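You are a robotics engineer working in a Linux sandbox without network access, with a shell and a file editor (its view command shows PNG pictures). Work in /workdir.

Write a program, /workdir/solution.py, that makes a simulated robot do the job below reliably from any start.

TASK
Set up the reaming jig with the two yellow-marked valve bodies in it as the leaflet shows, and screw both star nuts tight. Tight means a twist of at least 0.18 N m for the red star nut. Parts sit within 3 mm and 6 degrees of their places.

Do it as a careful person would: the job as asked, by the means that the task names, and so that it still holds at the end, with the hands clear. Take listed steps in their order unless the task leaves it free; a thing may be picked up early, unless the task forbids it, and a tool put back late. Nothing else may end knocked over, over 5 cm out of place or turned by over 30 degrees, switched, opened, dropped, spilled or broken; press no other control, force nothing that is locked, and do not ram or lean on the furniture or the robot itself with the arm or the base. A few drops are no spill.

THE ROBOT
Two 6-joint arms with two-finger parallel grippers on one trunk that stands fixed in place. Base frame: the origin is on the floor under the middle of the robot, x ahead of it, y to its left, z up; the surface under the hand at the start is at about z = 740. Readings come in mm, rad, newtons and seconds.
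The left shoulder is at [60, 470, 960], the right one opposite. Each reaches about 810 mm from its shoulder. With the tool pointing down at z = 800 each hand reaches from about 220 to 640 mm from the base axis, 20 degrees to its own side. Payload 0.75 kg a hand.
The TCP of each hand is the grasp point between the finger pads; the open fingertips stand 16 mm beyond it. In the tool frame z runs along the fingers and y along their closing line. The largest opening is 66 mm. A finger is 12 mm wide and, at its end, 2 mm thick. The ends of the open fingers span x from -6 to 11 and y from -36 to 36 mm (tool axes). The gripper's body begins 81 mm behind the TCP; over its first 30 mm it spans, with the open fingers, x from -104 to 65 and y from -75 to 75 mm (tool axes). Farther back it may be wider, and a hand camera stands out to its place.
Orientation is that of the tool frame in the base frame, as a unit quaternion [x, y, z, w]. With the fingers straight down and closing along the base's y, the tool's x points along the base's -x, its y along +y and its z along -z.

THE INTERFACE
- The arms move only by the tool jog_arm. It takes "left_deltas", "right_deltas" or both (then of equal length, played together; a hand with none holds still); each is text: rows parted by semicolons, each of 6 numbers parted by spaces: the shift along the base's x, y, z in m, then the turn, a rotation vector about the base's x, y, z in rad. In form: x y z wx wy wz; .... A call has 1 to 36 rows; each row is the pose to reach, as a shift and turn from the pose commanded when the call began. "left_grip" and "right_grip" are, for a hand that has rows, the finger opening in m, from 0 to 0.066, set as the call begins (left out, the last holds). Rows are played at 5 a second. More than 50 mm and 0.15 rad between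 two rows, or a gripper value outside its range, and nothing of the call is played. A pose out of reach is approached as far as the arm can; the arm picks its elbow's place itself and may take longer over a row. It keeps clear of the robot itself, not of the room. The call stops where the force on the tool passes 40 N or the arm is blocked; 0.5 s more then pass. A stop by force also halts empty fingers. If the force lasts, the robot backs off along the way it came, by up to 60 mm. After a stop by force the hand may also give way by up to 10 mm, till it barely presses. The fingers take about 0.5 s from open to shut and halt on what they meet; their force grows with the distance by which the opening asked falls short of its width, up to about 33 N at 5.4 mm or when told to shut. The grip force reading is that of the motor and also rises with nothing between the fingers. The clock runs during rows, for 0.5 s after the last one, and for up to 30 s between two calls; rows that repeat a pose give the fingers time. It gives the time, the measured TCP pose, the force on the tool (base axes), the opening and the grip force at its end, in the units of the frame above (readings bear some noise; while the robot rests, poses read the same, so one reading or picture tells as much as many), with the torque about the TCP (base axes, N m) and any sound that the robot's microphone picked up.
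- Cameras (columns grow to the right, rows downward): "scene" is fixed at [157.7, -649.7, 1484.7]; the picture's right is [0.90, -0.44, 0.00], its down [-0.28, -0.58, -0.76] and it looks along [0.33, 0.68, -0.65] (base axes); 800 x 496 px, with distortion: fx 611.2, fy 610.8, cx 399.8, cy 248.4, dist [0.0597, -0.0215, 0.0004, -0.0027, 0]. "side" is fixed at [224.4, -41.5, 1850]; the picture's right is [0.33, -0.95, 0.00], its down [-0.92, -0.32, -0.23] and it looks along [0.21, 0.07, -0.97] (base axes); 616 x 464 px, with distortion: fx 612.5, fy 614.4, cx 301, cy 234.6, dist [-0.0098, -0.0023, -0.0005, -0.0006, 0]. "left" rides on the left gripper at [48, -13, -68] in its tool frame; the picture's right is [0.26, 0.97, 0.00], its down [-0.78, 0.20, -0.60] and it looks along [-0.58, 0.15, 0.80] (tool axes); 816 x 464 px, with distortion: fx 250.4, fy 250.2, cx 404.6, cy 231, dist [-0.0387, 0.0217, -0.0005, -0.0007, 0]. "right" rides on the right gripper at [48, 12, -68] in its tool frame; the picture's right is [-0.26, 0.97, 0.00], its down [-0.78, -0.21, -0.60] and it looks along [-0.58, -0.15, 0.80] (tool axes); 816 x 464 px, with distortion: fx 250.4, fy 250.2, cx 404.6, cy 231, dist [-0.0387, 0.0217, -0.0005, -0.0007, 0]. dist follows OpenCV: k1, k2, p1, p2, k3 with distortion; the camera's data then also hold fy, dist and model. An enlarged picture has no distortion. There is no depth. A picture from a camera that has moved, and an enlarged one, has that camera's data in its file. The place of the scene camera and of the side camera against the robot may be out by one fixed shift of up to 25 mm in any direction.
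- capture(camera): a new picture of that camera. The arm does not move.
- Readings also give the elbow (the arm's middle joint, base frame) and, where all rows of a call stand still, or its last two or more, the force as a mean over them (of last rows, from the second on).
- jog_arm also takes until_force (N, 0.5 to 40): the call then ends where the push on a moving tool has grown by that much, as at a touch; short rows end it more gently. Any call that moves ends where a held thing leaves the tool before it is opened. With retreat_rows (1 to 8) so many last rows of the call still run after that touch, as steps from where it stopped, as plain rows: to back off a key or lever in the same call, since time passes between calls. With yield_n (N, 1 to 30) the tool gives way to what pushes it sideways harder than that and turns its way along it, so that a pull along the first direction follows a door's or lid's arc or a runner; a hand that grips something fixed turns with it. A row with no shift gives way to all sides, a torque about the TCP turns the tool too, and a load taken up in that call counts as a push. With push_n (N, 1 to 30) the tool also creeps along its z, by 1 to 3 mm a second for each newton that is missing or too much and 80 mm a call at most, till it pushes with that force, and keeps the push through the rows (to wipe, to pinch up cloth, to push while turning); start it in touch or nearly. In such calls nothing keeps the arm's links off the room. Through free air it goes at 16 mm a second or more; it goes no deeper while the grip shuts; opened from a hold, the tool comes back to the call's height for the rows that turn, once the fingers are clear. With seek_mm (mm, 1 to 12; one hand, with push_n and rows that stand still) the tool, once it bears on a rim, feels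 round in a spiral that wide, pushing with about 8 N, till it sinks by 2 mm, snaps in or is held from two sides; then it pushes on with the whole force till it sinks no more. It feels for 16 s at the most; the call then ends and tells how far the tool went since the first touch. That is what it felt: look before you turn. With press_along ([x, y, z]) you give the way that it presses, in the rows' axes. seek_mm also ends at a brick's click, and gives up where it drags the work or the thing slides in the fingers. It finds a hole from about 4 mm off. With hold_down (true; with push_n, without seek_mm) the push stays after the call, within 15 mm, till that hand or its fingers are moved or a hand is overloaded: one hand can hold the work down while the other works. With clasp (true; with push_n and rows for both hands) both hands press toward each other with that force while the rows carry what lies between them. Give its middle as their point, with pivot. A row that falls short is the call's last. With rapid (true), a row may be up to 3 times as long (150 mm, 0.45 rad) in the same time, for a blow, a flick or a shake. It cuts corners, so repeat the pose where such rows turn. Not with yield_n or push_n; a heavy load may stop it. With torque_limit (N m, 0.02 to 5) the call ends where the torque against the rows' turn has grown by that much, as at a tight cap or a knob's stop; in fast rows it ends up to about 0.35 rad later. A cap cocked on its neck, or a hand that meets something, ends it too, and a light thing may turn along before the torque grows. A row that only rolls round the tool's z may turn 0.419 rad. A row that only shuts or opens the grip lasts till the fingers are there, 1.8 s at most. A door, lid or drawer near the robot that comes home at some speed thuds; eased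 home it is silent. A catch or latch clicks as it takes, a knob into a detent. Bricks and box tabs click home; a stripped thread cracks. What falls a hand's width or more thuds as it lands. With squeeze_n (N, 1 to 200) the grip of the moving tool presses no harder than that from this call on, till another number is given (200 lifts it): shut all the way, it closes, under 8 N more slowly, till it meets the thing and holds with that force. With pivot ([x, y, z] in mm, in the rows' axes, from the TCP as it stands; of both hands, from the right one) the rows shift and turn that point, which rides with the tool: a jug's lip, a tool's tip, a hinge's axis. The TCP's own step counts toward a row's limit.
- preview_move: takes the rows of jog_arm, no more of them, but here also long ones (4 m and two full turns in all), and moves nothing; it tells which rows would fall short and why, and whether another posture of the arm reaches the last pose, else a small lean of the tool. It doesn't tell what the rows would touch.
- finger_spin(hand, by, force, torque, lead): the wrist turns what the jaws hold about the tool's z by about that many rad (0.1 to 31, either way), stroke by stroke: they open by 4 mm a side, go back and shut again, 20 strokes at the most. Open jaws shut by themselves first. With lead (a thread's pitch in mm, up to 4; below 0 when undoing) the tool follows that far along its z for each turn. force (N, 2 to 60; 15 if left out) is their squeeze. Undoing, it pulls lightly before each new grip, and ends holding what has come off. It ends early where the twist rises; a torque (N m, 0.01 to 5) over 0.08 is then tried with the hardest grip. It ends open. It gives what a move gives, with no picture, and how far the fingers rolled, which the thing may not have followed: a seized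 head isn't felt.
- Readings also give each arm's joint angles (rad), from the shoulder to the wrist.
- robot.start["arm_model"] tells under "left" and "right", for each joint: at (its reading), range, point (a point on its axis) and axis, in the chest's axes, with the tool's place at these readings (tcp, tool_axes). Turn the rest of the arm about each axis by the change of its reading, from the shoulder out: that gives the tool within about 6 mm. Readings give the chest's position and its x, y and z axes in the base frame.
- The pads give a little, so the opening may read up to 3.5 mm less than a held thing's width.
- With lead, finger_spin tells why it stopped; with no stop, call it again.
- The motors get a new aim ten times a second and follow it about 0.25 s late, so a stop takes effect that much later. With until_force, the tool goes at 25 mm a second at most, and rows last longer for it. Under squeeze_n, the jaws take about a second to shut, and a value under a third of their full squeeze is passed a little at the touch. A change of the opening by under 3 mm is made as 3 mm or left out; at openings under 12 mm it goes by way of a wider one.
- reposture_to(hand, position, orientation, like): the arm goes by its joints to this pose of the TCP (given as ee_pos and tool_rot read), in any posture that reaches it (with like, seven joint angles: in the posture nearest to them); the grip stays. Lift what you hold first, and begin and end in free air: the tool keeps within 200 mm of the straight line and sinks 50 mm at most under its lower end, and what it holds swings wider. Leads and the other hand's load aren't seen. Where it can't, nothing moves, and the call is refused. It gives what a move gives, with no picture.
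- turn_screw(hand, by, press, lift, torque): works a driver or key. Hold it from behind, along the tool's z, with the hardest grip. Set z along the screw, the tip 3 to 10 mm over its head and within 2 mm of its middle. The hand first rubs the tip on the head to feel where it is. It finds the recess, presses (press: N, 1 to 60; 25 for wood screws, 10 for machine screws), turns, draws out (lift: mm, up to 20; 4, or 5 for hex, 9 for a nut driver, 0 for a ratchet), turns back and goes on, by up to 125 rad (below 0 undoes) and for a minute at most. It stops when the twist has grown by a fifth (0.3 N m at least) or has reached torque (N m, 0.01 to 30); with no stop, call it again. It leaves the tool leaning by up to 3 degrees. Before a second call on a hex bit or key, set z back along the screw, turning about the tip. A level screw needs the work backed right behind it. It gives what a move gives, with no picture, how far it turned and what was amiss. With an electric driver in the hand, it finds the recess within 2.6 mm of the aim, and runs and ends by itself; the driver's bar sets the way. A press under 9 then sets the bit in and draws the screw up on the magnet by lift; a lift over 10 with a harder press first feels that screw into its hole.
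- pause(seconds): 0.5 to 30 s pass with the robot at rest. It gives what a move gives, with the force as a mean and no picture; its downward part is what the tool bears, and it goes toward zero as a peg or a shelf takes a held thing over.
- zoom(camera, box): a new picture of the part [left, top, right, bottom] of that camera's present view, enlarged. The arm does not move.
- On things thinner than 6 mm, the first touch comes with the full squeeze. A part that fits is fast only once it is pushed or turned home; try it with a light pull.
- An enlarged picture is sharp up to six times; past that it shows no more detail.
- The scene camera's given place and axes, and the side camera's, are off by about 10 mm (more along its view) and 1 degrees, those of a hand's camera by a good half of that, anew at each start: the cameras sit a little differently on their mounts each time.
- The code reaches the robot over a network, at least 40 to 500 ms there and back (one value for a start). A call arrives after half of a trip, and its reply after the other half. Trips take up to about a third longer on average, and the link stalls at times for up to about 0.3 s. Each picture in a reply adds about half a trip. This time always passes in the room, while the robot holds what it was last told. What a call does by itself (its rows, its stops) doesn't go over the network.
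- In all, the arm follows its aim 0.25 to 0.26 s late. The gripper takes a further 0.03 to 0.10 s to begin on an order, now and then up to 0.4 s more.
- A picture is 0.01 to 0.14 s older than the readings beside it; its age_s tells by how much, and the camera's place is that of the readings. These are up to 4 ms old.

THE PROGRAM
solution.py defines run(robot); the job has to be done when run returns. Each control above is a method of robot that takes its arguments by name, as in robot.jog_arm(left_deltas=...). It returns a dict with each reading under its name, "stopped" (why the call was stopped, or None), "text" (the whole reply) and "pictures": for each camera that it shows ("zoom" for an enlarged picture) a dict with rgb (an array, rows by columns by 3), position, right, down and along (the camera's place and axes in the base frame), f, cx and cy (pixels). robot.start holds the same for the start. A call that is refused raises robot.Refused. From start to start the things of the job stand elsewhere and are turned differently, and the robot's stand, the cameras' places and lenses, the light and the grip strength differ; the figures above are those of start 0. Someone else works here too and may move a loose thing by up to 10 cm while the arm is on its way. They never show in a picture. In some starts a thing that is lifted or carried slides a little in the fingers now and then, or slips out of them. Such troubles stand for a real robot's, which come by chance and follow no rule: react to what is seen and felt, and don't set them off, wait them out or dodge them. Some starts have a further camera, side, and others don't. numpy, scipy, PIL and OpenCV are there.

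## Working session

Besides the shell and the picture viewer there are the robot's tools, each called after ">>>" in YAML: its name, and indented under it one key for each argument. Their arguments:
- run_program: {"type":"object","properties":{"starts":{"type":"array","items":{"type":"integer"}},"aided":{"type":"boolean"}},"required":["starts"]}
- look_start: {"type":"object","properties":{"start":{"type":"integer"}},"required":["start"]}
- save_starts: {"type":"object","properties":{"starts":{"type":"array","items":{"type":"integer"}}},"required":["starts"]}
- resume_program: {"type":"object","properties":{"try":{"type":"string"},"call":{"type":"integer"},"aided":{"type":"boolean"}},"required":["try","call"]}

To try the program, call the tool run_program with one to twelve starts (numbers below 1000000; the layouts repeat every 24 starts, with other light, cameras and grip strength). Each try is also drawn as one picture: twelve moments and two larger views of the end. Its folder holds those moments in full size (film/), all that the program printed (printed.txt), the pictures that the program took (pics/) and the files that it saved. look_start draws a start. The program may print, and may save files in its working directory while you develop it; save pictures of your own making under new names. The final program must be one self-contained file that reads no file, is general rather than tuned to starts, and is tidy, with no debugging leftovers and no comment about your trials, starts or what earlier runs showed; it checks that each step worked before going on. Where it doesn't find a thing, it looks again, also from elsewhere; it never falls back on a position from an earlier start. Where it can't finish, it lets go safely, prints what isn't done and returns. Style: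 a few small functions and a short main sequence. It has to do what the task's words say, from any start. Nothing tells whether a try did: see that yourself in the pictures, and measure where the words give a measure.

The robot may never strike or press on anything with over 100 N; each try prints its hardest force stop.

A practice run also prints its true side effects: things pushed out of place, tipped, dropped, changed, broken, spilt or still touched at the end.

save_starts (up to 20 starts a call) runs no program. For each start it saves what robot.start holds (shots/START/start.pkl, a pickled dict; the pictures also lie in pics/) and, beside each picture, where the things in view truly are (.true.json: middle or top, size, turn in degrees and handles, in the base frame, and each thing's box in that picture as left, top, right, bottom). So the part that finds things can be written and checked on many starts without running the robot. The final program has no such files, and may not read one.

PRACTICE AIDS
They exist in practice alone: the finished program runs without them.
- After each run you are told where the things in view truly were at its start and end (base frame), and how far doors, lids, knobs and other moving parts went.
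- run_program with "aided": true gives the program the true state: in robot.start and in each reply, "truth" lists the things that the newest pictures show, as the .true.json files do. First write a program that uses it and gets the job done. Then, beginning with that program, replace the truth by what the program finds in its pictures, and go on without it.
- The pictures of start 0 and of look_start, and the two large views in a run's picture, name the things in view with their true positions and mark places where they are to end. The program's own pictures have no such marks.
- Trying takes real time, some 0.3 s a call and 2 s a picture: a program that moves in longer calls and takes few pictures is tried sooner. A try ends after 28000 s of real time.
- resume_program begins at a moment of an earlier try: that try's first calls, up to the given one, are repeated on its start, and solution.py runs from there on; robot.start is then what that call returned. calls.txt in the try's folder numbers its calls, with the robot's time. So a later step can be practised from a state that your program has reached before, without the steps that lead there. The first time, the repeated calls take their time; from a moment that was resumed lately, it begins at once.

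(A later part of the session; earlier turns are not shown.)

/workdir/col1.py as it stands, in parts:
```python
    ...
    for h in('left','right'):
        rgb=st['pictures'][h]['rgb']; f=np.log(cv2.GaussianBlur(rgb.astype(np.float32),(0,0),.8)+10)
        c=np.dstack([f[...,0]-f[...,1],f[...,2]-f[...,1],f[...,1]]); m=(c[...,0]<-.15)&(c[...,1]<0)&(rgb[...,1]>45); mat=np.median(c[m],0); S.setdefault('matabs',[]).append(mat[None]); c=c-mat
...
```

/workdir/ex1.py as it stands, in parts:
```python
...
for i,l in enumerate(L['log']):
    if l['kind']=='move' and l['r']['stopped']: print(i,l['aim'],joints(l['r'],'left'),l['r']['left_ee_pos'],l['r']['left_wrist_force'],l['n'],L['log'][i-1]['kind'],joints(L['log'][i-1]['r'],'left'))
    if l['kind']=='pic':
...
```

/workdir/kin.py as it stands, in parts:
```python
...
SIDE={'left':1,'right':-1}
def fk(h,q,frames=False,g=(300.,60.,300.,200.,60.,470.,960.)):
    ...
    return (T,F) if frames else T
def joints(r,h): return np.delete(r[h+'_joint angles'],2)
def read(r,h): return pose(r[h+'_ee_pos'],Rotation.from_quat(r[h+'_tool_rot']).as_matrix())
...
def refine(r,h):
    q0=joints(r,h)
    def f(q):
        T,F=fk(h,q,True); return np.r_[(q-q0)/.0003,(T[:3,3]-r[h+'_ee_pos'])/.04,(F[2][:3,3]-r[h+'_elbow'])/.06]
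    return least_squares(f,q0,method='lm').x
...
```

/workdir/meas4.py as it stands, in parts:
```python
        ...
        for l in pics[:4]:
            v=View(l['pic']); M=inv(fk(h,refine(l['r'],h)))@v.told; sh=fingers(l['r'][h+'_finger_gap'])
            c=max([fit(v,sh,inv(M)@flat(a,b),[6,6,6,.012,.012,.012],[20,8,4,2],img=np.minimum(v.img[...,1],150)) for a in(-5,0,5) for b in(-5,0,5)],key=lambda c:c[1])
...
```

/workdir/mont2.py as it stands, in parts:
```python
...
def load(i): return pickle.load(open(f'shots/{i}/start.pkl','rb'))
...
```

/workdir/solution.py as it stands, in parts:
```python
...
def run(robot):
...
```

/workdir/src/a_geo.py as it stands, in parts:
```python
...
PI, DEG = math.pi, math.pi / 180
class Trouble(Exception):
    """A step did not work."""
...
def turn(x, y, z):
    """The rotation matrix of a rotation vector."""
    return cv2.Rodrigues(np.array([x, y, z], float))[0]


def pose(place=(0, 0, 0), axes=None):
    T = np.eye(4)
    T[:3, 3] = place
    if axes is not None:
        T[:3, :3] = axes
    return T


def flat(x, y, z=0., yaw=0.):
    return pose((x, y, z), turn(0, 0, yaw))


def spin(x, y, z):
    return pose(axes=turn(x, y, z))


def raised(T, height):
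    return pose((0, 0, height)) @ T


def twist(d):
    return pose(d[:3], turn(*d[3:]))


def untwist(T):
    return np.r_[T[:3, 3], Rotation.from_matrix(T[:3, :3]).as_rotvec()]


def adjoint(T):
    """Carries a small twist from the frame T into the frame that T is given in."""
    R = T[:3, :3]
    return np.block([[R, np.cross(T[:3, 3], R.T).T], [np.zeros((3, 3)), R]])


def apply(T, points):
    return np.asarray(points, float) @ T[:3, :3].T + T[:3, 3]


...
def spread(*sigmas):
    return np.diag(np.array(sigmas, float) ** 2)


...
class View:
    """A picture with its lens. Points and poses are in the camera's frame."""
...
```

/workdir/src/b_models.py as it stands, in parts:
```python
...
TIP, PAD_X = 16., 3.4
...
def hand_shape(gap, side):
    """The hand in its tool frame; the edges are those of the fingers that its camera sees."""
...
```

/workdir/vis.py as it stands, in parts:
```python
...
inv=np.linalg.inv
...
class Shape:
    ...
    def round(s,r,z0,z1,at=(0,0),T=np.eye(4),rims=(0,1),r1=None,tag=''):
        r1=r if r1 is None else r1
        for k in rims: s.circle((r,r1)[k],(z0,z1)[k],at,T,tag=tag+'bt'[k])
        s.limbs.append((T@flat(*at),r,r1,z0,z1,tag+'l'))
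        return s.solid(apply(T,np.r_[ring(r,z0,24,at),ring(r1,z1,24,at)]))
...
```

```bash
cd /workdir && df -h . | tail -1 && cat > fric4.py <<'EOF'
import pickle
from kin import *
np.set_printoptions(precision=2,suppress=True,linewidth=180)
def grav(h,q):
    T,F=fk(h,q,True); W=F[3][:3,3]; m=[((F[1][:3,3]+F[2][:3,3])/2,.8,1),((F[2][:3,3]+W)/2,.75,2),(apply(T,[-12,0,-120]),.85,5)]
    ax=[F[0][:3,2],F[1][:3,1],F[2][:3,1],-SIDE[h]*F[3][:3,0],F[4][:3,1],-SIDE[h]*F[5][:3,0]]; pt=[F[0][:3,3],F[1][:3,3],F[2][:3,3],W,W,W]
    return np.array([sum(np.cross(p-pt[j],[0,0,-9.81*w])@ax[j] for p,w,k in m if k>=j)/1000 for j in range(6)])
ALL=[]
for run in('006_start0','006_start3','006_start9','006_start17','007_start0'):
    L=pickle.load(open(f'runs/{run}/log.pkl','rb'))['log']
    for h in SIDE:
        prev=None; D=[]
        for l in L:
            if l['kind'] in('move','sync') and l['hand']==h:
                if l['r']['stopped']: break
                q=refine(l['r'],h)
                if prev is not None and l['kind']=='move': D.append(np.r_[q-prev,(l['aim']-q)*1000,grav(h,q)])
                prev=q
        D=np.array(D); ALL.append(D); out=[]
        for j in range(6):
            m=np.abs(D[:,j])>.004; s=np.sign(D[m,j]); g=D[m,12+j]; A=np.c_[g,s] if j else np.c_[s*0,s]
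            x=np.linalg.lstsq(A,D[m,6+j],rcond=None)[0]; out.append('%5.1f %4.1f (%.1f)'%(*x,np.std(A@x-D[m,6+j])))
        print(run[4:].ljust(8),h[0],' | '.join(out))
D=np.concatenate(ALL)
for j in range(6):
    m=np.abs(D[:,j])>.004; s=np.sign(D[m,j]); g=D[m,12+j]; A=np.c_[g,s*0+1,s,s*np.abs(g)]
    x=least_squares(lambda x:A@x-D[m,6+j],np.zeros(4),loss='soft_l1').x; r=A@x-D[m,6+j]; print(j,x,'med',1.48*np.median(np.abs(r)),'std',r.std(),'g',g.min(),g.max(),'small/large',[np.mean((r*s)[k]) for k in(np.abs(D[m,j])<.012,np.abs(D[m,j])>.1)])
EOF
python fric4.py
```

```text
/dev/vda        252G  2.2G   79G   3% /
start0   l   0.0  1.7 (2.3) |  -2.7 13.0 (4.2) |  -2.2  5.2 (6.5) | -16.3  2.4 (2.6) |  -7.7  3.5 (5.2) | 182.0  2.5 (3.8)
start0   r   0.0  3.0 (2.6) |  -3.0 13.3 (5.9) |  -1.6  5.4 (7.9) | -13.3  3.7 (2.8) | -13.0  3.0 (5.1) |  29.7  3.2 (3.8)
start3   l   0.0  1.4 (2.4) |  -2.5 12.4 (5.7) |  -2.6  4.6 (7.3) |  -6.8  3.0 (2.9) |  -2.3  3.0 (5.7) |  65.3  1.9 (3.6)
start3   r   0.0  2.5 (2.8) |  -3.0 12.3 (5.2) |  -1.0  4.5 (7.0) |  -7.4  3.2 (2.6) | -14.7  2.3 (5.0) |  29.3  2.4 (3.4)
start9   l   0.0  1.9 (2.4) |  -2.6 12.6 (4.0) |  -1.8  3.7 (7.3) |  -8.8  2.8 (3.2) |  -6.7  3.3 (5.7) |  59.9  3.3 (3.7)
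start9   r   0.0  1.8 (2.9) |  -3.0 14.4 (5.1) |  -0.9  5.6 (8.9) | -10.7  3.0 (3.1) | -17.9  4.2 (5.0) |  35.4  4.0 (4.1)
start17  l   0.0  1.3 (1.6) |  -2.5 13.3 (2.8) |  -2.2  6.6 (4.2) |  -2.0  2.9 (2.9) |  -2.9  3.2 (3.6) | 107.2  3.4 (3.4)
start17  r   0.0  2.4 (2.1) |  -2.9 14.6 (4.5) |  -1.3  6.4 (5.3) | -21.6  3.4 (2.5) | -14.7  3.6 (4.2) | -19.4  2.6 (3.2)
start0   l   0.0  1.9 (5.2) |  -2.5 10.9 (5.0) |  -2.2  7.6 (6.7) | -54.3 -2.4 (2.2) |  -5.3  3.7 (5.5) |  46.8 -1.9 (4.3)
start0   r   0.0 -1.6 (3.3) |  -2.8 14.0 (5.1) |  -1.8  6.7 (8.9) | -118.1 -5.9 (8.5) |  -6.7  3.8 (6.7) | 426.9 -5.1 (9.5)
0 [ 0.   -0.35  1.8   0.  ] med 2.2623197074314816 std 2.7310269574110557 g 0.0 0.0 small/large [np.float64(-0.36606371022099443), np.float64(0.6389525658925067)]
1 [-2.82 -0.24  3.28  1.44] med 3.920141996178963 std 4.426544899663058 g 1.1157282038927219 9.011875320541899 small/large [np.float64(0.8147842065352335), np.float64(-0.6783196976079521)]
2 [-0.34 -5.25 13.83 -2.28] med 6.340221788444666 std 7.409712997439258 g 2.316102307220493 4.000902509530413 small/large [np.float64(1.6017554154253013), np.float64(-0.8112721655450987)]
3 [-13.4    0.2    3.23  -1.42] med 2.6895164555835813 std 3.6071284732064335 g -0.08487282233220608 0.1193863005255622 small/large [np.float64(1.950386186739783), np.float64(nan)]
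4 [-8.12 -0.47  3.65 -1.67] med 4.9028916125003015 std 5.310875720362218 g -0.07727043080244467 0.4565537888942319 small/large [np.float64(1.4155562521150418), np.float64(-0.5983495294982257)]
5 [35.78  1.23  2.28 69.93] med 3.63598927451126 std 4.430163422474707 g -0.033499589413056585 0.050865442329944846 small/large [np.float64(0.9414948182392221), np.float64(-1.0061088596719003)]
numpy/_core/fromnumeric.py:3860: RuntimeWarning: Mean of empty slice.
  return _methods._mean(a, axis=axis, dtype=dtype,
numpy/_core/_methods.py:144: RuntimeWarning: invalid value encountered in scalar divide
  ret = ret.dtype.type(ret / rcount)
```

```bash
cd /workdir && cat > fric5.py <<'EOF'
import pickle
from kin import *
np.set_printoptions(precision=1,suppress=True,linewidth=200,formatter={'float':lambda x:'%6.1f'%x})
L=pickle.load(open(f'runs/006_start3/log.pkl','rb'))['log']; h='left'; prev=None; k=0
for l in L:
    if l['kind'] in('move','sync') and l['hand']==h:
        q=refine(l['r'],h)
        if prev is not None and (k<18 or k>93): print(k,l['tag'][:2].ljust(2),'%2d'%l['n'],'da',np.clip((l['aim']-pa)*1000,-999,999),'e',(l['aim']-q)*1000,'cart',(fk(h,l['aim'])[:3,3]-fk(h,q)[:3,3]))
        prev=q; pa=l['aim']; k+=1
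EOF
python fric5.py
```

```text
1    13 da [ 814.1  999.0 -999.0    0.0   71.1  115.9] e [   3.2  -13.7    7.3   -0.6  -14.6    4.3] cart [   0.3   -2.6    5.3]
2 id  1 da [ -18.0   24.0    4.8   12.0  -45.0  -12.0] e [   3.7  -19.4   14.2    7.7  -15.8    1.3] cart [  -1.6   -3.3    6.5]
3 id  1 da [   2.4  -24.0  -36.0   45.0   22.5  -45.0] e [   5.4  -43.2   -1.8    6.1   -8.5   -1.7] cart [   0.6   -6.3   24.6]
4 id  2 da [ -18.0    3.2   -9.6  -12.0  -45.0   -6.0] e [  -1.1  -37.2   -8.4    0.1  -10.3   -0.7] cart [   5.1   -3.8   23.8]
5 id  4 da [  -4.8   -3.2   36.0  -22.5   45.0   -6.0] e [  -3.8  -38.3    1.8   -3.1    3.5   -3.7] cart [   2.9    1.0   20.5]
6 id  2 da [  -4.8   24.0    9.6  -22.5   12.0    6.0] e [  -2.1  -15.7    3.7   -1.2   -6.9    2.3] cart [   2.2   -0.1    7.4]
7 id  2 da [  18.0   -6.4    4.8  -22.5   22.5   45.0] e [   2.8  -22.2   -4.7   -3.9    4.5    4.3] cart [   1.0   -1.9   13.3]
8 ho  3 da [   0.0    0.0    0.0    0.0    0.0    0.0] e [   2.6  -22.3   -6.3   -2.1    4.0    4.3] cart [   1.2   -2.4   13.8]
9 id  2 da [  -2.4  -12.0  -36.0   12.0   12.0   45.0] e [   0.3  -34.3  -16.4    3.0    0.0    2.3] cart [   4.1   -4.8   23.4]
10 id  4 da [   2.4   12.0   36.0    6.0   22.5  -45.0] e [   2.8  -20.7   -3.0   -1.8    2.9   -1.7] cart [   0.6   -2.0   11.9]
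11 id  4 da [   4.8   -3.2    4.8   45.0  -22.5  -45.0] e [   4.4  -23.9   -1.3    4.1   -5.7   -2.7] cart [   0.3   -4.6   13.1]
12 id  4 da [   2.4  -24.0  -18.0   12.0  -22.5   12.0] e [   2.1  -39.3  -13.2    3.1   -5.4    0.3] cart [   3.8   -6.0   25.2]
13 id  1 da [  18.0  -24.0  -36.0  -45.0   45.0    6.0] e [   3.1  -35.7  -24.8   -5.0    9.4    3.3] cart [   3.3   -4.2   26.8]
14 id  4 da [  -9.0  -24.0    4.8   12.0  -22.5   12.0] e [  -4.7  -33.6  -14.9    5.7    1.4    1.3] cart [   3.9   -1.7   23.0]
15 ho  3 da [   0.0    0.0    0.0    0.0    0.0    0.0] e [  -5.1  -32.6  -15.2    6.5    1.6    1.3] cart [   3.9   -1.7   22.5]
16 id  4 da [   4.8    3.2  -18.0   45.0  -45.0    6.0] e [   0.5  -27.1  -17.7    3.5   -6.2    0.3] cart [   3.4   -4.6   21.0]
17 id  4 da [   2.4   -3.2   -9.6  -45.0   12.0   -6.0] e [   2.8  -30.4  -10.0   -4.7   -1.8   -0.7] cart [   1.7   -2.5   20.2]
94    34 da [   0.0    0.0    0.0   -0.0   -0.0 -999.0] e [   1.7  -26.4  -11.0   -0.5    0.8    2.1] cart [   2.0   -3.2   19.2]
95    36 da [  66.2  -24.5  159.3    0.0 -474.5  999.0] e [   3.2  -38.0   -2.0    0.3   -2.0    9.7] cart [   0.1   -3.2   24.7]
96     2 da [   1.8   -0.7    4.4    0.0  -13.2  138.2] e [   3.6  -36.9   -4.4    2.1    1.1    1.9] cart [  -0.2   -3.5   24.6]
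97    22 da [   0.0   37.2 -102.3   -0.0  152.3 -999.0] e [   0.1   -7.9  -17.4    5.7    2.5  -10.0] cart [   2.1   -3.7   11.6]
98    10 da [ -68.1  -66.2   54.6    0.0  186.1  999.0] e [  -1.9  -35.0   -8.5    2.3    7.5    0.2] cart [   2.2   -1.1   22.8]
99    16 da [   0.0    0.0    0.0   -0.0    0.0 -999.0] e [  -1.8  -34.2   -7.2    2.3   -5.3   -3.2] cart [   3.5   -2.6   22.8]
100    16 da [ -40.0  127.2 -285.0    0.0  594.2  999.0] e [  -1.9  -10.1  -15.7    1.5    6.2    6.7] cart [   2.5   -1.4   10.0]
101     8 da [ -74.3 -540.6  900.0   -0.0 -708.5 -872.7] e [  -5.5  -30.1    9.7    1.6  -16.0   -3.0] cart [   2.1    1.1   10.9]
102     5 da [ 317.3  381.6 -625.4    0.0  592.8  698.1] e [  -1.8   -3.8   -9.6    3.0   -7.8    2.1] cart [   2.6   -3.4    4.6]
103     5 da [-153.9 -255.5   95.3   -0.0  160.3 -698.1] e [  -3.1  -23.2   -7.7   -0.1    4.3   -3.0] cart [   0.8    1.2   12.3]
104    10 da [-876.2 -622.8  775.4   -0.0 -152.6  -41.6] e [  -1.5  -15.6    2.5    1.9   -6.8    0.4] cart [   0.1   -0.0    3.0]
```

```bash
cd /workdir/src && cat > c_arm.py <<'EOF'
from b_models import *  #dev


# ---------------------------------------------------------------- the arms

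SIDES = {'left': 1, 'right': -1}
DOWN = pose(axes=np.diag([-1., 1, -1]))
UPPER_ARM, FOREARM, HAND, CROOK = math.hypot(60, 300), 300., 200., math.atan2(60, 300)
LOWEST, HIGHEST = np.array([-1.6, -1.5, .55, -2.6, .3, -2.95]), np.array([1.6, 1.15, 2.9, 2.6, 2.1, 2.95])
SAG = np.array([0, 2.8, 1.8, 9, 9, 9]) / 1000
STICK, STICK_LOADED = np.array([2.2, 3.2, 5.2, 3, 3.4, 2.5]) / 1000, np.array([0, 1.3, 0, 0, 0, 0]) / 1000


def links(side, q):
    """The frames of the six joints and of the tool."""
    steps = [((60, 470 * side, 960), (0, 0, -side * q[0])), ((0, 0, 0), (0, q[1], 0)),
             ((60, 0, 300), (0, q[2] - PI / 2, 0)), ((FOREARM, 0, 0), (-side * q[3], 0, 0)),
             ((0, 0, 0), (0, q[4], 0)), ((0, 0, 0), (-side * q[5], 0, 0)), ((HAND, 0, 0), (0, PI / 2, 0))]
    frames = [np.eye(4)]
    for place, rotation in steps:
        frames.append(frames[-1] @ pose(place, turn(*rotation)))
    return frames[1:]


def joints_for(side, T):
    """The elbow-up joint angles for a tool pose; out of reach, the arm points at it."""
    x, y, z = T[:3, 3] - HAND * T[:3, 2] - (60, 470 * side, 960)
    bend = math.acos(min(1., (x * x + y * y + z * z - UPPER_ARM ** 2 - FOREARM ** 2) / (2 * UPPER_ARM * FOREARM)))
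    rise = math.atan2(z, math.hypot(x, y)) + math.atan2(FOREARM * math.sin(bend), UPPER_ARM + FOREARM * math.cos(bend))
    q = [-side * math.atan2(y, x), PI / 2 - CROOK - rise, bend + CROOK]
    M = (turn(0, 0, -side * q[0]) @ turn(0, bend - rise, 0)).T @ T[:3, :3]
    return np.array(q + [-side * math.atan2(M[1, 2], -M[2, 2]), math.acos(min(1., max(-1., M[0, 2]))),
                         -side * math.atan2(M[0, 1], -M[0, 0])])


def joint_twists(side, frames):
    """How each joint moves the tool, as twists in the base frame."""
    axes = [-side * frames[0][:3, 2], frames[1][:3, 1], frames[2][:3, 1],
            -side * frames[3][:3, 0], frames[4][:3, 1], -side * frames[5][:3, 0]]
    return np.c_[np.cross([F[:3, 3] for F in frames[:6]], axes), axes].T


def tool_pose(place, yaw=0., lean=0.):
    """Fingers down, leaning away from the camera's side; at yaw 0 the camera is on the robot's side."""
    return flat(*place, yaw) @ spin(0, -lean, 0) @ DOWN


class Arm:
    """One arm, steered by its joint readings against sag and friction, and calibrated by its camera."""

    def __init__(self, robot, name):
        self.robot, self.name, self.side = robot, name, SIDES[name]
        self.read(robot.start)
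        self.aim, self.edge = None, np.zeros(6)
        self.opening, self.held, self.grasp = 66., None, None
        self.mount = inv(links(self.side, self.q)[-1]) @ View(robot.start['pictures'][name]).told
        self.errors = np.zeros(15)
        self.doubt = spread(.03, .015, .015, .05, .03, .03, 15, 15, .5, .5, .3, 1.5, .004, .004, .004)
        self.parking = joints_for(self.side, tool_pose((290, 480 * self.side, 1020)))

    def read(self, reply):
        angles = np.delete(reply[self.name + '_joint angles'], 2)

        def misfit(q):
            frames = links(self.side, q)
            return np.r_[(q - angles) / .0003, (frames[-1][:3, 3] - reply[self.name + '_ee_pos']) / .04,
                         (frames[2][:3, 3] - reply[self.name + '_elbow']) / .06]
        self.q = least_squares(misfit, angles, method='lm', max_nfev=21).x
        self.gap, self.reply = reply[self.name + '_finger_gap'], reply

    def tool(self, q=None):
        """Where the fingers truly are at these joint readings."""
        q = self.q if q is None else q
        return pose(self.errors[6:9]) @ links(self.side, q + self.errors[:6])[-1] @ twist(self.errors[9:])

    def solve(self, T):
        return joints_for(self.side, pose(-self.errors[6:9]) @ T @ inv(twist(self.errors[9:]))) - self.errors[:6]

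    def allows(self, q, spare=0.):
        return bool((q > LOWEST - spare).all() and (q < HIGHEST + spare).all())

    def uncertainty(self, q, frame):
        """How the calibration errors move the hand, as twists in a frame, and the covariance of that."""
        frames = links(self.side, q + self.errors[:6])
        hand = adjoint(inv(frame) @ self.tool(q))
        J = np.c_[adjoint(inv(frame)) @ np.c_[joint_twists(self.side, frames), np.eye(6, 3)], hand]
        return J, J @ self.doubt @ J.T + hand @ spread(.6, .6, .6, .003, .003, .003) @ hand.T

    def learn(self, J, prior, shift, posterior):
        """Takes in that the hand was seen off its reckoned pose by a twist."""
        gain = self.doubt @ J.T @ inv(prior)
        self.errors = self.errors + gain @ shift
        self.doubt = self.doubt - gain @ (prior - posterior) @ gain.T

    def give(self, q):
        """How far each joint sags under its load, and half the width of its friction band."""
        frames = links(self.side, q)
        at = [F[:3, 3] for F in frames]
        weights = [(1, (at[1] + at[2]) / 2, 7.8), (2, (at[2] + at[3]) / 2, 7.4),
                   (5, apply(frames[6], (-12, 0, -120)), 8.3), (5, at[6], self.held.kind.weight if self.held else 0)]
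        twists = joint_twists(self.side, frames)
        torque = sum(-w / 1000 * (twists[2] + twists[3] * p[1] - twists[4] * p[0]) * (np.arange(6) <= last)
                     for last, p, w in weights)
        return SAG * torque, STICK + STICK_LOADED * np.abs(torque)

    def play(self, aims, opening=None, **options):
        """Sends joint aims as rows. After a stop, the commanded pose is the measured one."""
        if opening is not None:
            self.opening = opening
            options[self.name + '_grip'] = opening / 1000
        for first in range(0, len(aims), 36):
            start, rows = links(self.side, self.aim)[-1], []
            for self.aim in aims[first:first + 36]:
                T = links(self.side, self.aim)[-1]
                row = np.r_[(T[:3, 3] - start[:3, 3]) / 1000, untwist(T @ inv(start))[3:]]
                rows.append(' '.join(f'{value:.6f}' for value in row))
            self.read(self.robot.jog_arm(**{self.name + '_deltas': '; '.join(rows)}, **options))
            if self.reply['stopped']:
                self.aim, self.edge = self.q.copy(), np.zeros(6)
                raise Trouble(self.reply['stopped'])

    def pace(self, a, b, step):
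        """Joint angles from a to b, in rows that the robot takes."""
        n = 1
        while True:
            path = [a + (b - a) * k / n for k in range(n + 1)]
            poses = [links(self.side, q)[-1] for q in path]
            moves = np.array([untwist(inv(A) @ B) for A, B in zip(poses, poses[1:])])
            need = max(norm(moves[:, :3], axis=1).max() / step, norm(moves[:, 3:], axis=1).max() / .135)
            if need <= 1:
                return path[1:]
            n = math.ceil(n * need)

    def follow(self, path, step=40., opening=None, hold=0, **options):
        """Goes through joint readings, each joint leading by its friction and sag."""
        sag, stick = self.give(self.q)
        last, aims = self.q, [self.aim]
        rest = self.aim - self.q + sag - self.edge * stick
        for q in path:
            sag, stick = self.give(q)
            self.edge = np.where(np.abs(q - last) > .0012, np.sign(q - last), self.edge)
            rest = rest * math.exp(-(norm(q - last) / .35) ** 2)
            aims += self.pace(aims[-1], q - sag + self.edge * stick + rest, step)
            last = q
        self.play(aims[1:] + aims[-1:] * hold, opening, **options)

    def repose(self, q):
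        """Goes to joint angles through free air, and so comes to know the commanded pose."""
        T = links(self.side, q)[-1]
        self.read(self.robot.reposture_to(hand=self.name, position=T[:3, 3].tolist(), like=np.insert(q, 2, 0).tolist(),
                                          orientation=Rotation.from_matrix(T[:3, :3]).as_quat().tolist()))
        self.aim, self.edge = q, np.zeros(6)

    def miss(self, T, point=(PAD_X, 0, TIP)):
        """How far a point of the hand is from where the tool pose T would have it."""
        return apply(T, point) - apply(self.tool(), point)

    def slide(self, T, step=12., **options):
        """Goes straight to a tool pose."""
        now = self.tool()
        n = int(norm(T[:3, 3] - now[:3, 3]) / 25) + 1
        move = untwist(inv(now) @ T)
        path = [self.solve(now @ twist(move * k / n)) for k in range(1, n + 1)]
        if not all(self.allows(q, .17) for q in path):
            raise Trouble('out of reach')
        self.follow(path, step, **options)

    def settle(self, T, across=.7, upright=1.5, point=(PAD_X, 0, TIP), tries=6):
        """Corrects until a point of the hand is at its place."""
        for _ in range(tries):
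            miss = self.miss(T, point)
            if norm(miss[:2]) < across and abs(miss[2]) < upright and norm(untwist(inv(T) @ self.tool())[3:]) < .012:
                return
            self.slide(T)

    def grip(self, opening):
        self.play([self.aim] * 4, opening)

    def shape(self, gap=None):
        return hand_shape(round(self.gap if gap is None else gap, 1), self.side)

    def look(self):
        """A picture by the hand's camera, with the joint readings and the hand as it shows in it."""
        view = View(self.robot.capture(camera=self.name)['pictures'][self.name])
        view.arm, view.q, view.hand = self, self.q, self.shape()
        return view
EOF
cd /workdir && cat > rec.py <<'EOF'
import pickle,cv2,time,numpy as np
def pack(r):
    r=dict(r)
    if 'pictures' in r: r['pictures']={k:{**p,'rgb':cv2.imencode('.png',p['rgb'],[cv2.IMWRITE_PNG_COMPRESSION,1])[1]} for k,p in r['pictures'].items()}
    return r
def unpack(r):
    r=dict(r)
    if 'pictures' in r: r['pictures']={k:{**p,'rgb':cv2.imdecode(p['rgb'],1)} for k,p in r['pictures'].items()}
    return r
class Recorder:
    def __init__(s,robot):
        s.robot=robot; s.start=robot.start; s.Refused=robot.Refused; s.f=open('rec.pkl','wb'); s.n=0; s.t=0; s.truth=None
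        pickle.dump(('start',{},pack(robot.start)),s.f)
    def __getattr__(s,name):
        def call(**k):
            r=getattr(s.robot,name)(**k); s.n+=1; s.t=r.get('t',s.t); s.truth=r.get('truth',s.truth); pickle.dump((name,k,pack(r)),s.f); s.f.flush(); return r
        return call
def load(run):
    import glob
    f=open(glob.glob(f'/workdir/runs/{run}/rec.pkl')[0],'rb'); out=[]
    try:
        while True: out.append(pickle.load(f))
    except EOFError: return out
class End(BaseException): pass
class Replay:
    class Refused(Exception): pass
    def __init__(s,run): s.log=load(run); s.start=unpack(s.log[0][2]); s.n=0; s.t=0; s.truth=None
    def __getattr__(s,name):
        def call(**k):
            if s.n+1>=len(s.log): raise End()
            if s.log[s.n+1][0]!=name:
                if name!='capture': return unpack(next(l[2] for l in s.log[s.n::-1] if 't' in l[2]))
                while s.log[s.n+1][0]!=name: s.n+=1
            s.n+=1; r=unpack(s.log[s.n][2]); s.t=r.get('t',s.t); s.truth=r.get('truth',s.truth); return r
        return call
EOF
cat > t_arm.py <<'EOF'
import sys; sys.path[:0]=['/workdir','/workdir/src']
from c_arm import *
import kin
rng=np.random.default_rng(0)
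for s,h in((1,'left'),(-1,'right')):
    q=rng.uniform(LOWEST,HIGHEST); q[1]=.2; T=links(s,q)[-1]; print(np.abs(T-kin.fk(h,q)).max(),np.abs(joints_for(s,T)-q).max())
    J=joint_twists(s,links(s,q)); N=np.array([untwist(links(s,q+1e-6*e)[-1]@inv(T))*1e6 for e in np.eye(6)]).T; print(np.abs(J-N).max())
print(tool_pose((0,0,0),.3,.4).round(2)-kin.tool((0,0,0),.3/DEG,.4/DEG).round(2))
EOF
python t_arm.py | head -5
cat > solution.py <<'EOF'
import sys; sys.path[:0]=['/workdir','/workdir/src']
from c_arm import *
from rec import Recorder
def run(robot):
    robot=Recorder(robot); rng=np.random.default_rng(2); np.set_printoptions(precision=1,suppress=True,linewidth=200)
    arms=[Arm(robot,h) for h in SIDES]
    for a in arms: a.repose(a.parking)
    for a in arms:
        s=a.side
        for x,y,z,yaw,lean in((290,400,1040,-15,-5),(470,380,1040,-15,3),(560,330,1050,-15,12),(520,120,1040,-15,15),(400,110,1030,-15,0),(300,60,1030,-15,-5)):
            q=a.solve(tool_pose((x,y*s,z),yaw*DEG*s,lean*DEG)); print(a.allows(q),q.round(2)); a.follow([q],hold=1); a.look()
        for x,y,z,yaw,lean in((400,130,950,-75,15),(440,160,960,40,0)):
            q=a.solve(tool_pose((x,y*s,z),yaw*DEG*s,lean*DEG)); print(a.allows(q),q.round(2)); a.follow([q],hold=1,opening=24 if yaw>0 else None); a.look()
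        a.follow([a.parking],opening=66)
    if robot.start['left_ee_pos'][0]>0:
      for a in arms[:1]:
        for x,y,yaw,lean in((470,90,-40,0),(500,0,-47,35),(380,330,60,0),(480,130,90,-20)):
            T=tool_pose((x,y,920),yaw*DEG,lean*DEG); a.follow([a.solve(raised(T,40)),a.solve(T)]); out=[a.miss(T)]
            for k in range(3):
                U=raised(T,-10*k)@flat(*rng.normal(0,1.2,2)); out=[]
                for i in range(3): a.slide(U); out.append(a.miss(U))
                print(*out,round(norm(untwist(inv(U)@a.tool())[3:])/DEG,2))
        a.follow([a.parking])
EOF
```

```text
2.2737367544323206e-13 5.551115123125783e-16
0.000678146309951444
1.1368683772161603e-13 4.440892098500626e-16
0.0006209471283682433
[[0. 0. 0. 0.]
```

>>> run_program:
  starts: [0,7,8]

```text
start 0: the program ran to its end; ended at 96 s after 77 calls; force stops 0; side effects: none; picture: runs/009_start0/film.png
truly, at the start (base frame, mm): black vee block middle [440.0, 266.0, 753.0], turned -36.0 degrees; black vee block middle [339.0, 455.0, 753.0], turned -50.0 degrees; black vee block middle [586.0, 361.0, 753.0], turned -173.0 degrees; black vee block middle [396.0, 320.0, 753.0], turned -159.0 degrees; black vee block middle [584.0, 189.0, 753.0], turned -132.0 degrees; black vee block middle [559.0, 239.0, 753.0], turned -32.0 degrees; blue bridge plate middle [321.0, 114.0, 746.0], turned 66.0 degrees; yellow-marked valve body middle [676.0, -318.0, 765.0], turned -8.0 degrees; guide pillar middle [510.0, 345.0, 789.0], turned -90.0 degrees; knurled guide bush middle [519.0, -195.0, 751.0], turned 137.0 degrees; thick brass washer middle [404.0, -147.0, 744.0], turned 130.0 degrees; yellow-marked valve body middle [589.0, -61.0, 765.0], turned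 -95.0 degrees; guide pillar middle [510.0, 295.0, 789.0], turned -90.0 degrees; knurled guide bush middle [349.0, -209.0, 751.0], turned 164.0 degrees; thick brass washer middle [326.0, -117.0, 744.0], turned 162.0 degrees; red star nut middle [409.0, -257.0, 750.0], turned 25.0 degrees
truly, at the end (base frame, mm): black vee block middle [440.0, 266.0, 753.0], turned -36.0 degrees; black vee block middle [339.0, 455.0, 753.0], turned -50.0 degrees; black vee block middle [586.0, 361.0, 753.0], turned -173.0 degrees; black vee block middle [396.0, 320.0, 753.0], turned -159.0 degrees; black vee block middle [584.0, 189.0, 753.0], turned -132.0 degrees; black vee block middle [559.0, 239.0, 753.0], turned -32.0 degrees; blue bridge plate middle [321.0, 114.0, 746.0], turned 66.0 degrees; yellow-marked valve body middle [676.0, -318.0, 765.0], turned -8.0 degrees; guide pillar middle [510.0, 345.0, 789.0], turned -90.0 degrees; knurled guide bush middle [519.0, -195.0, 751.0], turned 137.0 degrees; thick brass washer middle [404.0, -147.0, 744.0], turned 130.0 degrees; yellow-marked valve body middle [589.0, -61.0, 765.0], turned -95.0 degrees; guide pillar middle [510.0, 295.0, 789.0], turned -90.0 degrees; knurled guide bush middle [349.0, -209.0, 751.0], turned 164.0 degrees; thick brass washer middle [326.0, -117.0, 744.0], turned 162.0 degrees; red star nut middle [409.0, -257.0, 750.0], turned 25.0 degrees
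True [ 0.3 -0.3  2.   0.   1.6  0. ]
True [ 0.2  0.2  1.4  0.   1.5 -0.1]
True [ 0.3  0.4  1.  -0.   1.5  0. ]
False [ 0.7  0.7  0.6 -0.1  1.6  0.4]
True [ 0.8  0.5  0.9 -0.   1.7  0.6]
True [1.  0.5 1.  0.1 1.7 0.8]
True [ 0.7  0.3  1.5  0.2  1.1 -0.7]
True [ 0.7  0.5  1.2 -0.   1.4  1.4]
True [ 0.3 -0.3  2.   0.   1.6  0. ]
True [ 0.2  0.2  1.4  0.   1.5 -0.1]
True [ 0.3  0.4  1.  -0.   1.5  0. ]
False [ 0.7  0.7  0.6 -0.1  1.6  0.4]
True [0.8 0.5 0.9 0.  1.7 0.6]
True [1.  0.5 1.  0.1 1.7 0.8]
True [ 0.7  0.3  1.5  0.2  1.1 -0.7]
True [0.7 0.5 1.2 0.  1.4 1.4]
[-2.6 -2.9  9.4] [0.6 1.1 1.8] [-0.5  1.8 -1. ] 0.23
[ 0.  -0.4 -0.4] [ 0.6 -0.7  0.4] [-0.2  0.5 -0.9] 0.06
[-0.2  0.8  1.1] [-0.8 -0.7 -0.5] [ 0.5 -0.6 -1.1] 0.26
[ 0.4 -0.9  2.4] [ 1.  -1.1  3.4] [-0.9  1.4 -0.5] 0.32
[-1.3 -0.4 -2.3] [ 2.1 -0.4  3.4] [-2.   0.4 -0.6] 0.51
[ 1.   2.3 -2.2] [ 0.4 -0.4  2.4] [ 0.3 -1.6  2.6] 0.51
[ 0.3 -0.9  1.2] [0.8 0.9 1.2] [-0.2 -0.3  0.2] 0.27
[-0.5  0.9 -1.3] [ 0.2 -0.3  1.2] [0.5 1.4 1.9] 0.45
[ 0.1 -1.1 -1.6] [ 2.4 -0.4  1.5] [-0.7 -0.3 -0.6] 0.26
[ 0.  -1.5  2.7] [-0.2 -0.7  1.4] [-0.8  1.1  0.4] 0.23
[ 0.4 -1.8  1.4] [-0.  -0.9 -1.4] [-1.5  0.9 -1.9] 0.35
[ 0.8  0.9 -1.4] [-0.2 -0.6  0.2] [ 0.4 -1.4  1.5] 0.41

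start 7: the program ran to its end; ended at 110 s after 77 calls; force stops 0; side effects: none; picture: runs/009_start7/film.png
truly, at the start (base frame, mm): black vee block middle [338.0, 211.0, 753.0], turned -23.0 degrees; black vee block middle [624.0, 265.0, 753.0], turned -160.0 degrees; black vee block middle [382.0, 127.0, 753.0], turned -14.0 degrees; black vee block middle [620.0, -239.0, 753.0], turned 9.0 degrees; black vee block middle [526.0, 213.0, 753.0], turned -65.0 degrees; black vee block middle [574.0, 60.0, 753.0], turned -87.0 degrees; blue bridge plate middle [370.0, -150.0, 746.0], turned -89.0 degrees; yellow-marked valve body middle [724.0, -294.0, 765.0], turned 6.0 degrees; guide pillar middle [464.0, 105.0, 789.0], turned -104.0 degrees; knurled guide bush middle [700.0, -421.0, 751.0], turned -63.0 degrees; thick brass washer middle [649.0, -329.0, 744.0], turned -133.0 degrees; yellow-marked valve body middle [431.0, -502.0, 765.0], turned 58.0 degrees; guide pillar middle [452.0, 57.0, 789.0], turned -104.0 degrees; knurled guide bush middle [310.0, -155.0, 751.0], turned -151.0 degrees; thick brass washer middle [381.0, -419.0, 744.0], turned 75.0 degrees; red star nut middle [378.0, -338.0, 750.0], turned -166.0 degrees
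truly, at the end (base frame, mm): black vee block middle [338.0, 211.0, 753.0], turned -23.0 degrees; black vee block middle [624.0, 265.0, 753.0], turned -160.0 degrees; black vee block middle [382.0, 127.0, 753.0], turned -14.0 degrees; black vee block middle [620.0, -239.0, 753.0], turned 9.0 degrees; black vee block middle [526.0, 213.0, 753.0], turned -65.0 degrees; black vee block middle [574.0, 60.0, 753.0], turned -87.0 degrees; blue bridge plate middle [370.0, -150.0, 746.0], turned -89.0 degrees; yellow-marked valve body middle [724.0, -294.0, 765.0], turned 6.0 degrees; guide pillar middle [464.0, 105.0, 789.0], turned -104.0 degrees; knurled guide bush middle [700.0, -421.0, 751.0], turned -63.0 degrees; thick brass washer middle [649.0, -329.0, 744.0], turned -133.0 degrees; yellow-marked valve body middle [431.0, -502.0, 765.0], turned 58.0 degrees; guide pillar middle [452.0, 57.0, 789.0], turned -104.0 degrees; knurled guide bush middle [310.0, -155.0, 751.0], turned -151.0 degrees; thick brass washer middle [381.0, -419.0, 744.0], turned 75.0 degrees; red star nut middle [378.0, -338.0, 750.0], turned -166.0 degrees
True [ 0.3 -0.3  2.   0.   1.6  0. ]
True [ 0.2  0.2  1.4  0.   1.5 -0.1]
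True [ 0.3  0.4  1.  -0.   1.5  0. ]
False [ 0.7  0.7  0.6 -0.1  1.6  0.4]
True [ 0.8  0.5  0.9 -0.   1.7  0.6]
True [1.  0.5 1.  0.1 1.7 0.8]
True [ 0.7  0.3  1.5  0.2  1.1 -0.7]
True [ 0.7  0.5  1.2 -0.   1.4  1.4]
True [ 0.3 -0.3  2.   0.   1.6  0. ]
True [ 0.2  0.2  1.4  0.   1.5 -0.1]
True [ 0.3  0.4  1.  -0.   1.5  0. ]
False [ 0.7  0.7  0.6 -0.1  1.6  0.4]
True [0.8 0.5 0.9 0.  1.7 0.6]
True [1.  0.5 1.  0.1 1.7 0.8]
True [ 0.7  0.3  1.5  0.2  1.1 -0.7]
True [0.7 0.5 1.2 0.  1.4 1.4]
[-1.7 -4.6 11.1] [ 0.5 -1.5  2.6] [-0.8  1.4 -0.2] 0.26
[-1.1 -0.6 -0.3] [ 1.2 -0.4 -0.9] [ 1.  -0.3  1.2] 0.41
[-2.3  0.1 -1.3] [ 2.3 -0.1  0. ] [-0.   0.6 -0.4] 0.34
[1.1 0.5 2.2] [ 0.4 -2.   2.9] [-0.3 -0.  -1. ] 0.4
[-1.6  1.4 -4.2] [ 0.1 -0.4  0.9] [ 0.7 -0.2  2.2] 0.15
[ 0.5  1.2 -3.5] [ 0.2 -0.4  0.3] [-0.6 -1.8  2.1] 0.59
[-0.5  0.3  1. ] [ 1.8 -0.1  1.4] [-1.3  0.1 -1.2] 0.32
[ 0.4 -0.1 -0.4] [ 1.5 -1.3  1.9] [-0.5 -0.4  0. ] 0.17
[-1.3  1.9 -2.1] [-0.4 -0.7  1. ] [0.  0.6 0.3] 0.17
[ 0.5 -2.1  2.3] [ 0.1 -1.6  1.4] [-0.9  1.3 -0.8] 0.34
[-0.6  1.  -1.6] [ 1.  -1.3  1.2] [ 0.1  1.8 -0.1] 0.46
[-1.3  1.  -3.1] [-0.  -2.1  1. ] [-0.2 -1.4  1.1] 0.42

start 8: the program ran to its end; ended at 121 s after 77 calls; force stops 0; side effects: none; picture: runs/009_start8/film.png
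truly, at the start (base frame, mm): black vee block middle [459.0, 187.0, 753.0], turned -26.0 degrees; black vee block middle [624.0, 406.0, 753.0], turned -20.0 degrees; black vee block middle [461.0, 111.0, 753.0], turned 148.0 degrees; black vee block middle [491.0, 496.0, 753.0], turned -75.0 degrees; black vee block middle [651.0, 100.0, 753.0], turned -54.0 degrees; black vee block middle [673.0, 339.0, 753.0], turned 38.0 degrees; blue bridge plate middle [385.0, 36.0, 746.0], turned -93.0 degrees; yellow-marked valve body middle [657.0, 39.0, 765.0], turned 4.0 degrees; guide pillar middle [517.0, 354.0, 789.0], turned -120.0 degrees; knurled guide bush middle [612.0, -267.0, 751.0], turned 105.0 degrees; thick brass washer middle [597.0, -177.0, 744.0], turned -129.0 degrees; yellow-marked valve body middle [755.0, -189.0, 765.0], turned 95.0 degrees; guide pillar middle [491.0, 310.0, 789.0], turned -120.0 degrees; knurled guide bush middle [467.0, -264.0, 751.0], turned 31.0 degrees; thick brass washer middle [493.0, -186.0, 744.0], turned 51.0 degrees; red star nut middle [388.0, -263.0, 750.0], turned -106.0 degrees
truly, at the end (base frame, mm): black vee block middle [459.0, 187.0, 753.0], turned -26.0 degrees; black vee block middle [624.0, 406.0, 753.0], turned -20.0 degrees; black vee block middle [461.0, 111.0, 753.0], turned 148.0 degrees; black vee block middle [491.0, 496.0, 753.0], turned -75.0 degrees; black vee block middle [651.0, 100.0, 753.0], turned -54.0 degrees; black vee block middle [673.0, 339.0, 753.0], turned 38.0 degrees; blue bridge plate middle [385.0, 36.0, 746.0], turned -93.0 degrees; yellow-marked valve body middle [657.0, 39.0, 765.0], turned 4.0 degrees; guide pillar middle [517.0, 354.0, 789.0], turned -120.0 degrees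; knurled guide bush middle [612.0, -267.0, 751.0], turned 105.0 degrees; thick brass washer middle [597.0, -177.0, 744.0], turned -129.0 degrees; yellow-marked valve body middle [755.0, -189.0, 765.0], turned 95.0 degrees; guide pillar middle [491.0, 310.0, 789.0], turned -120.0 degrees; knurled guide bush middle [467.0, -264.0, 751.0], turned 31.0 degrees; thick brass washer middle [493.0, -186.0, 744.0], turned 51.0 degrees; red star nut middle [388.0, -263.0, 750.0], turned -106.0 degrees
True [ 0.3 -0.3  2.   0.   1.6  0. ]
True [ 0.2  0.2  1.4  0.   1.5 -0.1]
True [ 0.3  0.4  1.  -0.   1.5  0. ]
False [ 0.7  0.7  0.6 -0.1  1.6  0.4]
True [ 0.8  0.5  0.9 -0.   1.7  0.6]
True [1.  0.5 1.  0.1 1.7 0.8]
True [ 0.7  0.3  1.5  0.2  1.1 -0.7]
True [ 0.7  0.5  1.2 -0.   1.4  1.4]
True [ 0.3 -0.3  2.   0.   1.6  0. ]
True [ 0.2  0.2  1.4  0.   1.5 -0.1]
True [ 0.3  0.4  1.  -0.   1.5  0. ]
False [ 0.7  0.7  0.6 -0.1  1.6  0.4]
True [0.8 0.5 0.9 0.  1.7 0.6]
True [1.  0.5 1.  0.1 1.7 0.8]
True [ 0.7  0.3  1.5  0.2  1.1 -0.7]
True [0.7 0.5 1.2 0.  1.4 1.4]
[ 0.3 -1.2 10. ] [ 0.4 -1.7 -0.6] [-1.  -1.4 -0.6] 0.27
[-0.6  0.2  0.2] [ 0.3  0.7 -0.1] [ 0.3  0.4 -0.2] 0.26
[-0.5 -0.6  1.1] [ 0.2 -1.2 -0.7] [0.5 1.9 0.4] 0.33
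[ 0.6 -0.5  3.7] [-1.4  0.8 -4.2] [0.5 0.4 4.3] 0.35
[-0.4 -1.1  0.7] [-0.3 -0.1 -1.2] [ 0.5  1.2 -1.3] 0.39
[ 0.1  0.8 -1. ] [ 0.4 -0.4  2.7] [ 0.2 -0.1 -0.3] 0.21
[-0.6 -0.   1.2] [-0.6 -1.1 -0. ] [ 0.7 -1.8 -0.2] 0.26
[-0.2  1.5 -1.6] [-0.   0.4  1.2] [-0.8 -0.4 -0. ] 0.41
[ 0.1 -1.4 -0.9] [1.4 0.8 1.4] [-0.   0.3  0.7] 0.2
[ 0.6 -0.4  1. ] [0.7 0.  1.3] [0.6 0.1 1.3] 0.07
[-1.7 -0.1 -1.4] [-0.2  0.1  0.2] [ 1.1 -0.1  1.5] 0.49
[-0.1 -0.3 -3. ] [-0.4 -0.8 -0.5] [ 0.1 -0.6  1.8] 0.34
```

```bash
cd /workdir && cat > solution.py <<'EOF'
import sys; sys.path[:0]=['/workdir','/workdir/src']
from c_arm import *
from rec import Recorder
def run(robot):
    robot=Recorder(robot); np.set_printoptions(suppress=True,linewidth=200,formatter={'float':lambda x:'%5.1f'%x}); f=open('log.txt','w')
    a=Arm(robot,'left'); a.repose(a.parking); Arm(robot,'right').repose(a.parking*0+joints_for(-1,tool_pose((290,-480,1020))))
    T=tool_pose((440,150,930),-40*DEG,0); a.follow([a.solve(T)])
    def step(d,tag,n=1):
        q=a.q; A=a.aim; T0=a.tool(); a.play([A+d*(k+1)/n for k in range(n)]); print(tag,n,d*1000,'|',(a.q-q)*1000,'|',a.tool()[:3,3]-T0[:3,3],file=f)
    for i in range(3): step(np.zeros(6),'zero')
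    d=np.array([1,1,-1,1,1,1])*.002
    step(d*15,'big',3)
    for i in range(8): step(d,'same')
    for i in range(2): step(np.zeros(6),'zero')
    for i in range(10): step(-d*1.5,'back')
    for i in range(5): step(-d,'same',4)
    for i in range(5): step(np.array([-.002,0,0,0,0,0]),'q0')
    for i in range(5): step(np.array([0,0,0,0,0,-.004]),'q5')
EOF
```

```text
(no output)
```

>>> run_program:
  starts: [0]

```text
start 0: the program ran to its end; ended at 43 s after 42 calls; force stops 0; side effects: none; picture: runs/010_start0/film.png
truly, at the start (base frame, mm): black vee block middle [440.0, 266.0, 753.0], turned -36.0 degrees; black vee block middle [339.0, 455.0, 753.0], turned -50.0 degrees; black vee block middle [586.0, 361.0, 753.0], turned -173.0 degrees; black vee block middle [396.0, 320.0, 753.0], turned -159.0 degrees; black vee block middle [584.0, 189.0, 753.0], turned -132.0 degrees; black vee block middle [559.0, 239.0, 753.0], turned -32.0 degrees; blue bridge plate middle [321.0, 114.0, 746.0], turned 66.0 degrees; yellow-marked valve body middle [676.0, -318.0, 765.0], turned -8.0 degrees; guide pillar middle [510.0, 345.0, 789.0], turned -90.0 degrees; knurled guide bush middle [519.0, -195.0, 751.0], turned 137.0 degrees; thick brass washer middle [404.0, -147.0, 744.0], turned 130.0 degrees; yellow-marked valve body middle [589.0, -61.0, 765.0], turned -95.0 degrees; guide pillar middle [510.0, 295.0, 789.0], turned -90.0 degrees; knurled guide bush middle [349.0, -209.0, 751.0], turned 164.0 degrees; thick brass washer middle [326.0, -117.0, 744.0], turned 162.0 degrees; red star nut middle [409.0, -257.0, 750.0], turned 25.0 degrees
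truly, at the end (base frame, mm): black vee block middle [440.0, 266.0, 753.0], turned -36.0 degrees; black vee block middle [339.0, 455.0, 753.0], turned -50.0 degrees; black vee block middle [586.0, 361.0, 753.0], turned -173.0 degrees; black vee block middle [396.0, 320.0, 753.0], turned -159.0 degrees; black vee block middle [584.0, 189.0, 753.0], turned -132.0 degrees; black vee block middle [559.0, 239.0, 753.0], turned -32.0 degrees; blue bridge plate middle [321.0, 114.0, 746.0], turned 66.0 degrees; yellow-marked valve body middle [676.0, -318.0, 765.0], turned -8.0 degrees; guide pillar middle [510.0, 345.0, 789.0], turned -90.0 degrees; knurled guide bush middle [519.0, -195.0, 751.0], turned 137.0 degrees; thick brass washer middle [404.0, -147.0, 744.0], turned 130.0 degrees; yellow-marked valve body middle [589.0, -61.0, 765.0], turned -95.0 degrees; guide pillar middle [510.0, 295.0, 789.0], turned -90.0 degrees; knurled guide bush middle [349.0, -209.0, 751.0], turned 164.0 degrees; thick brass washer middle [326.0, -117.0, 744.0], turned 162.0 degrees; red star nut middle [409.0, -257.0, 750.0], turned 25.0 degrees
```

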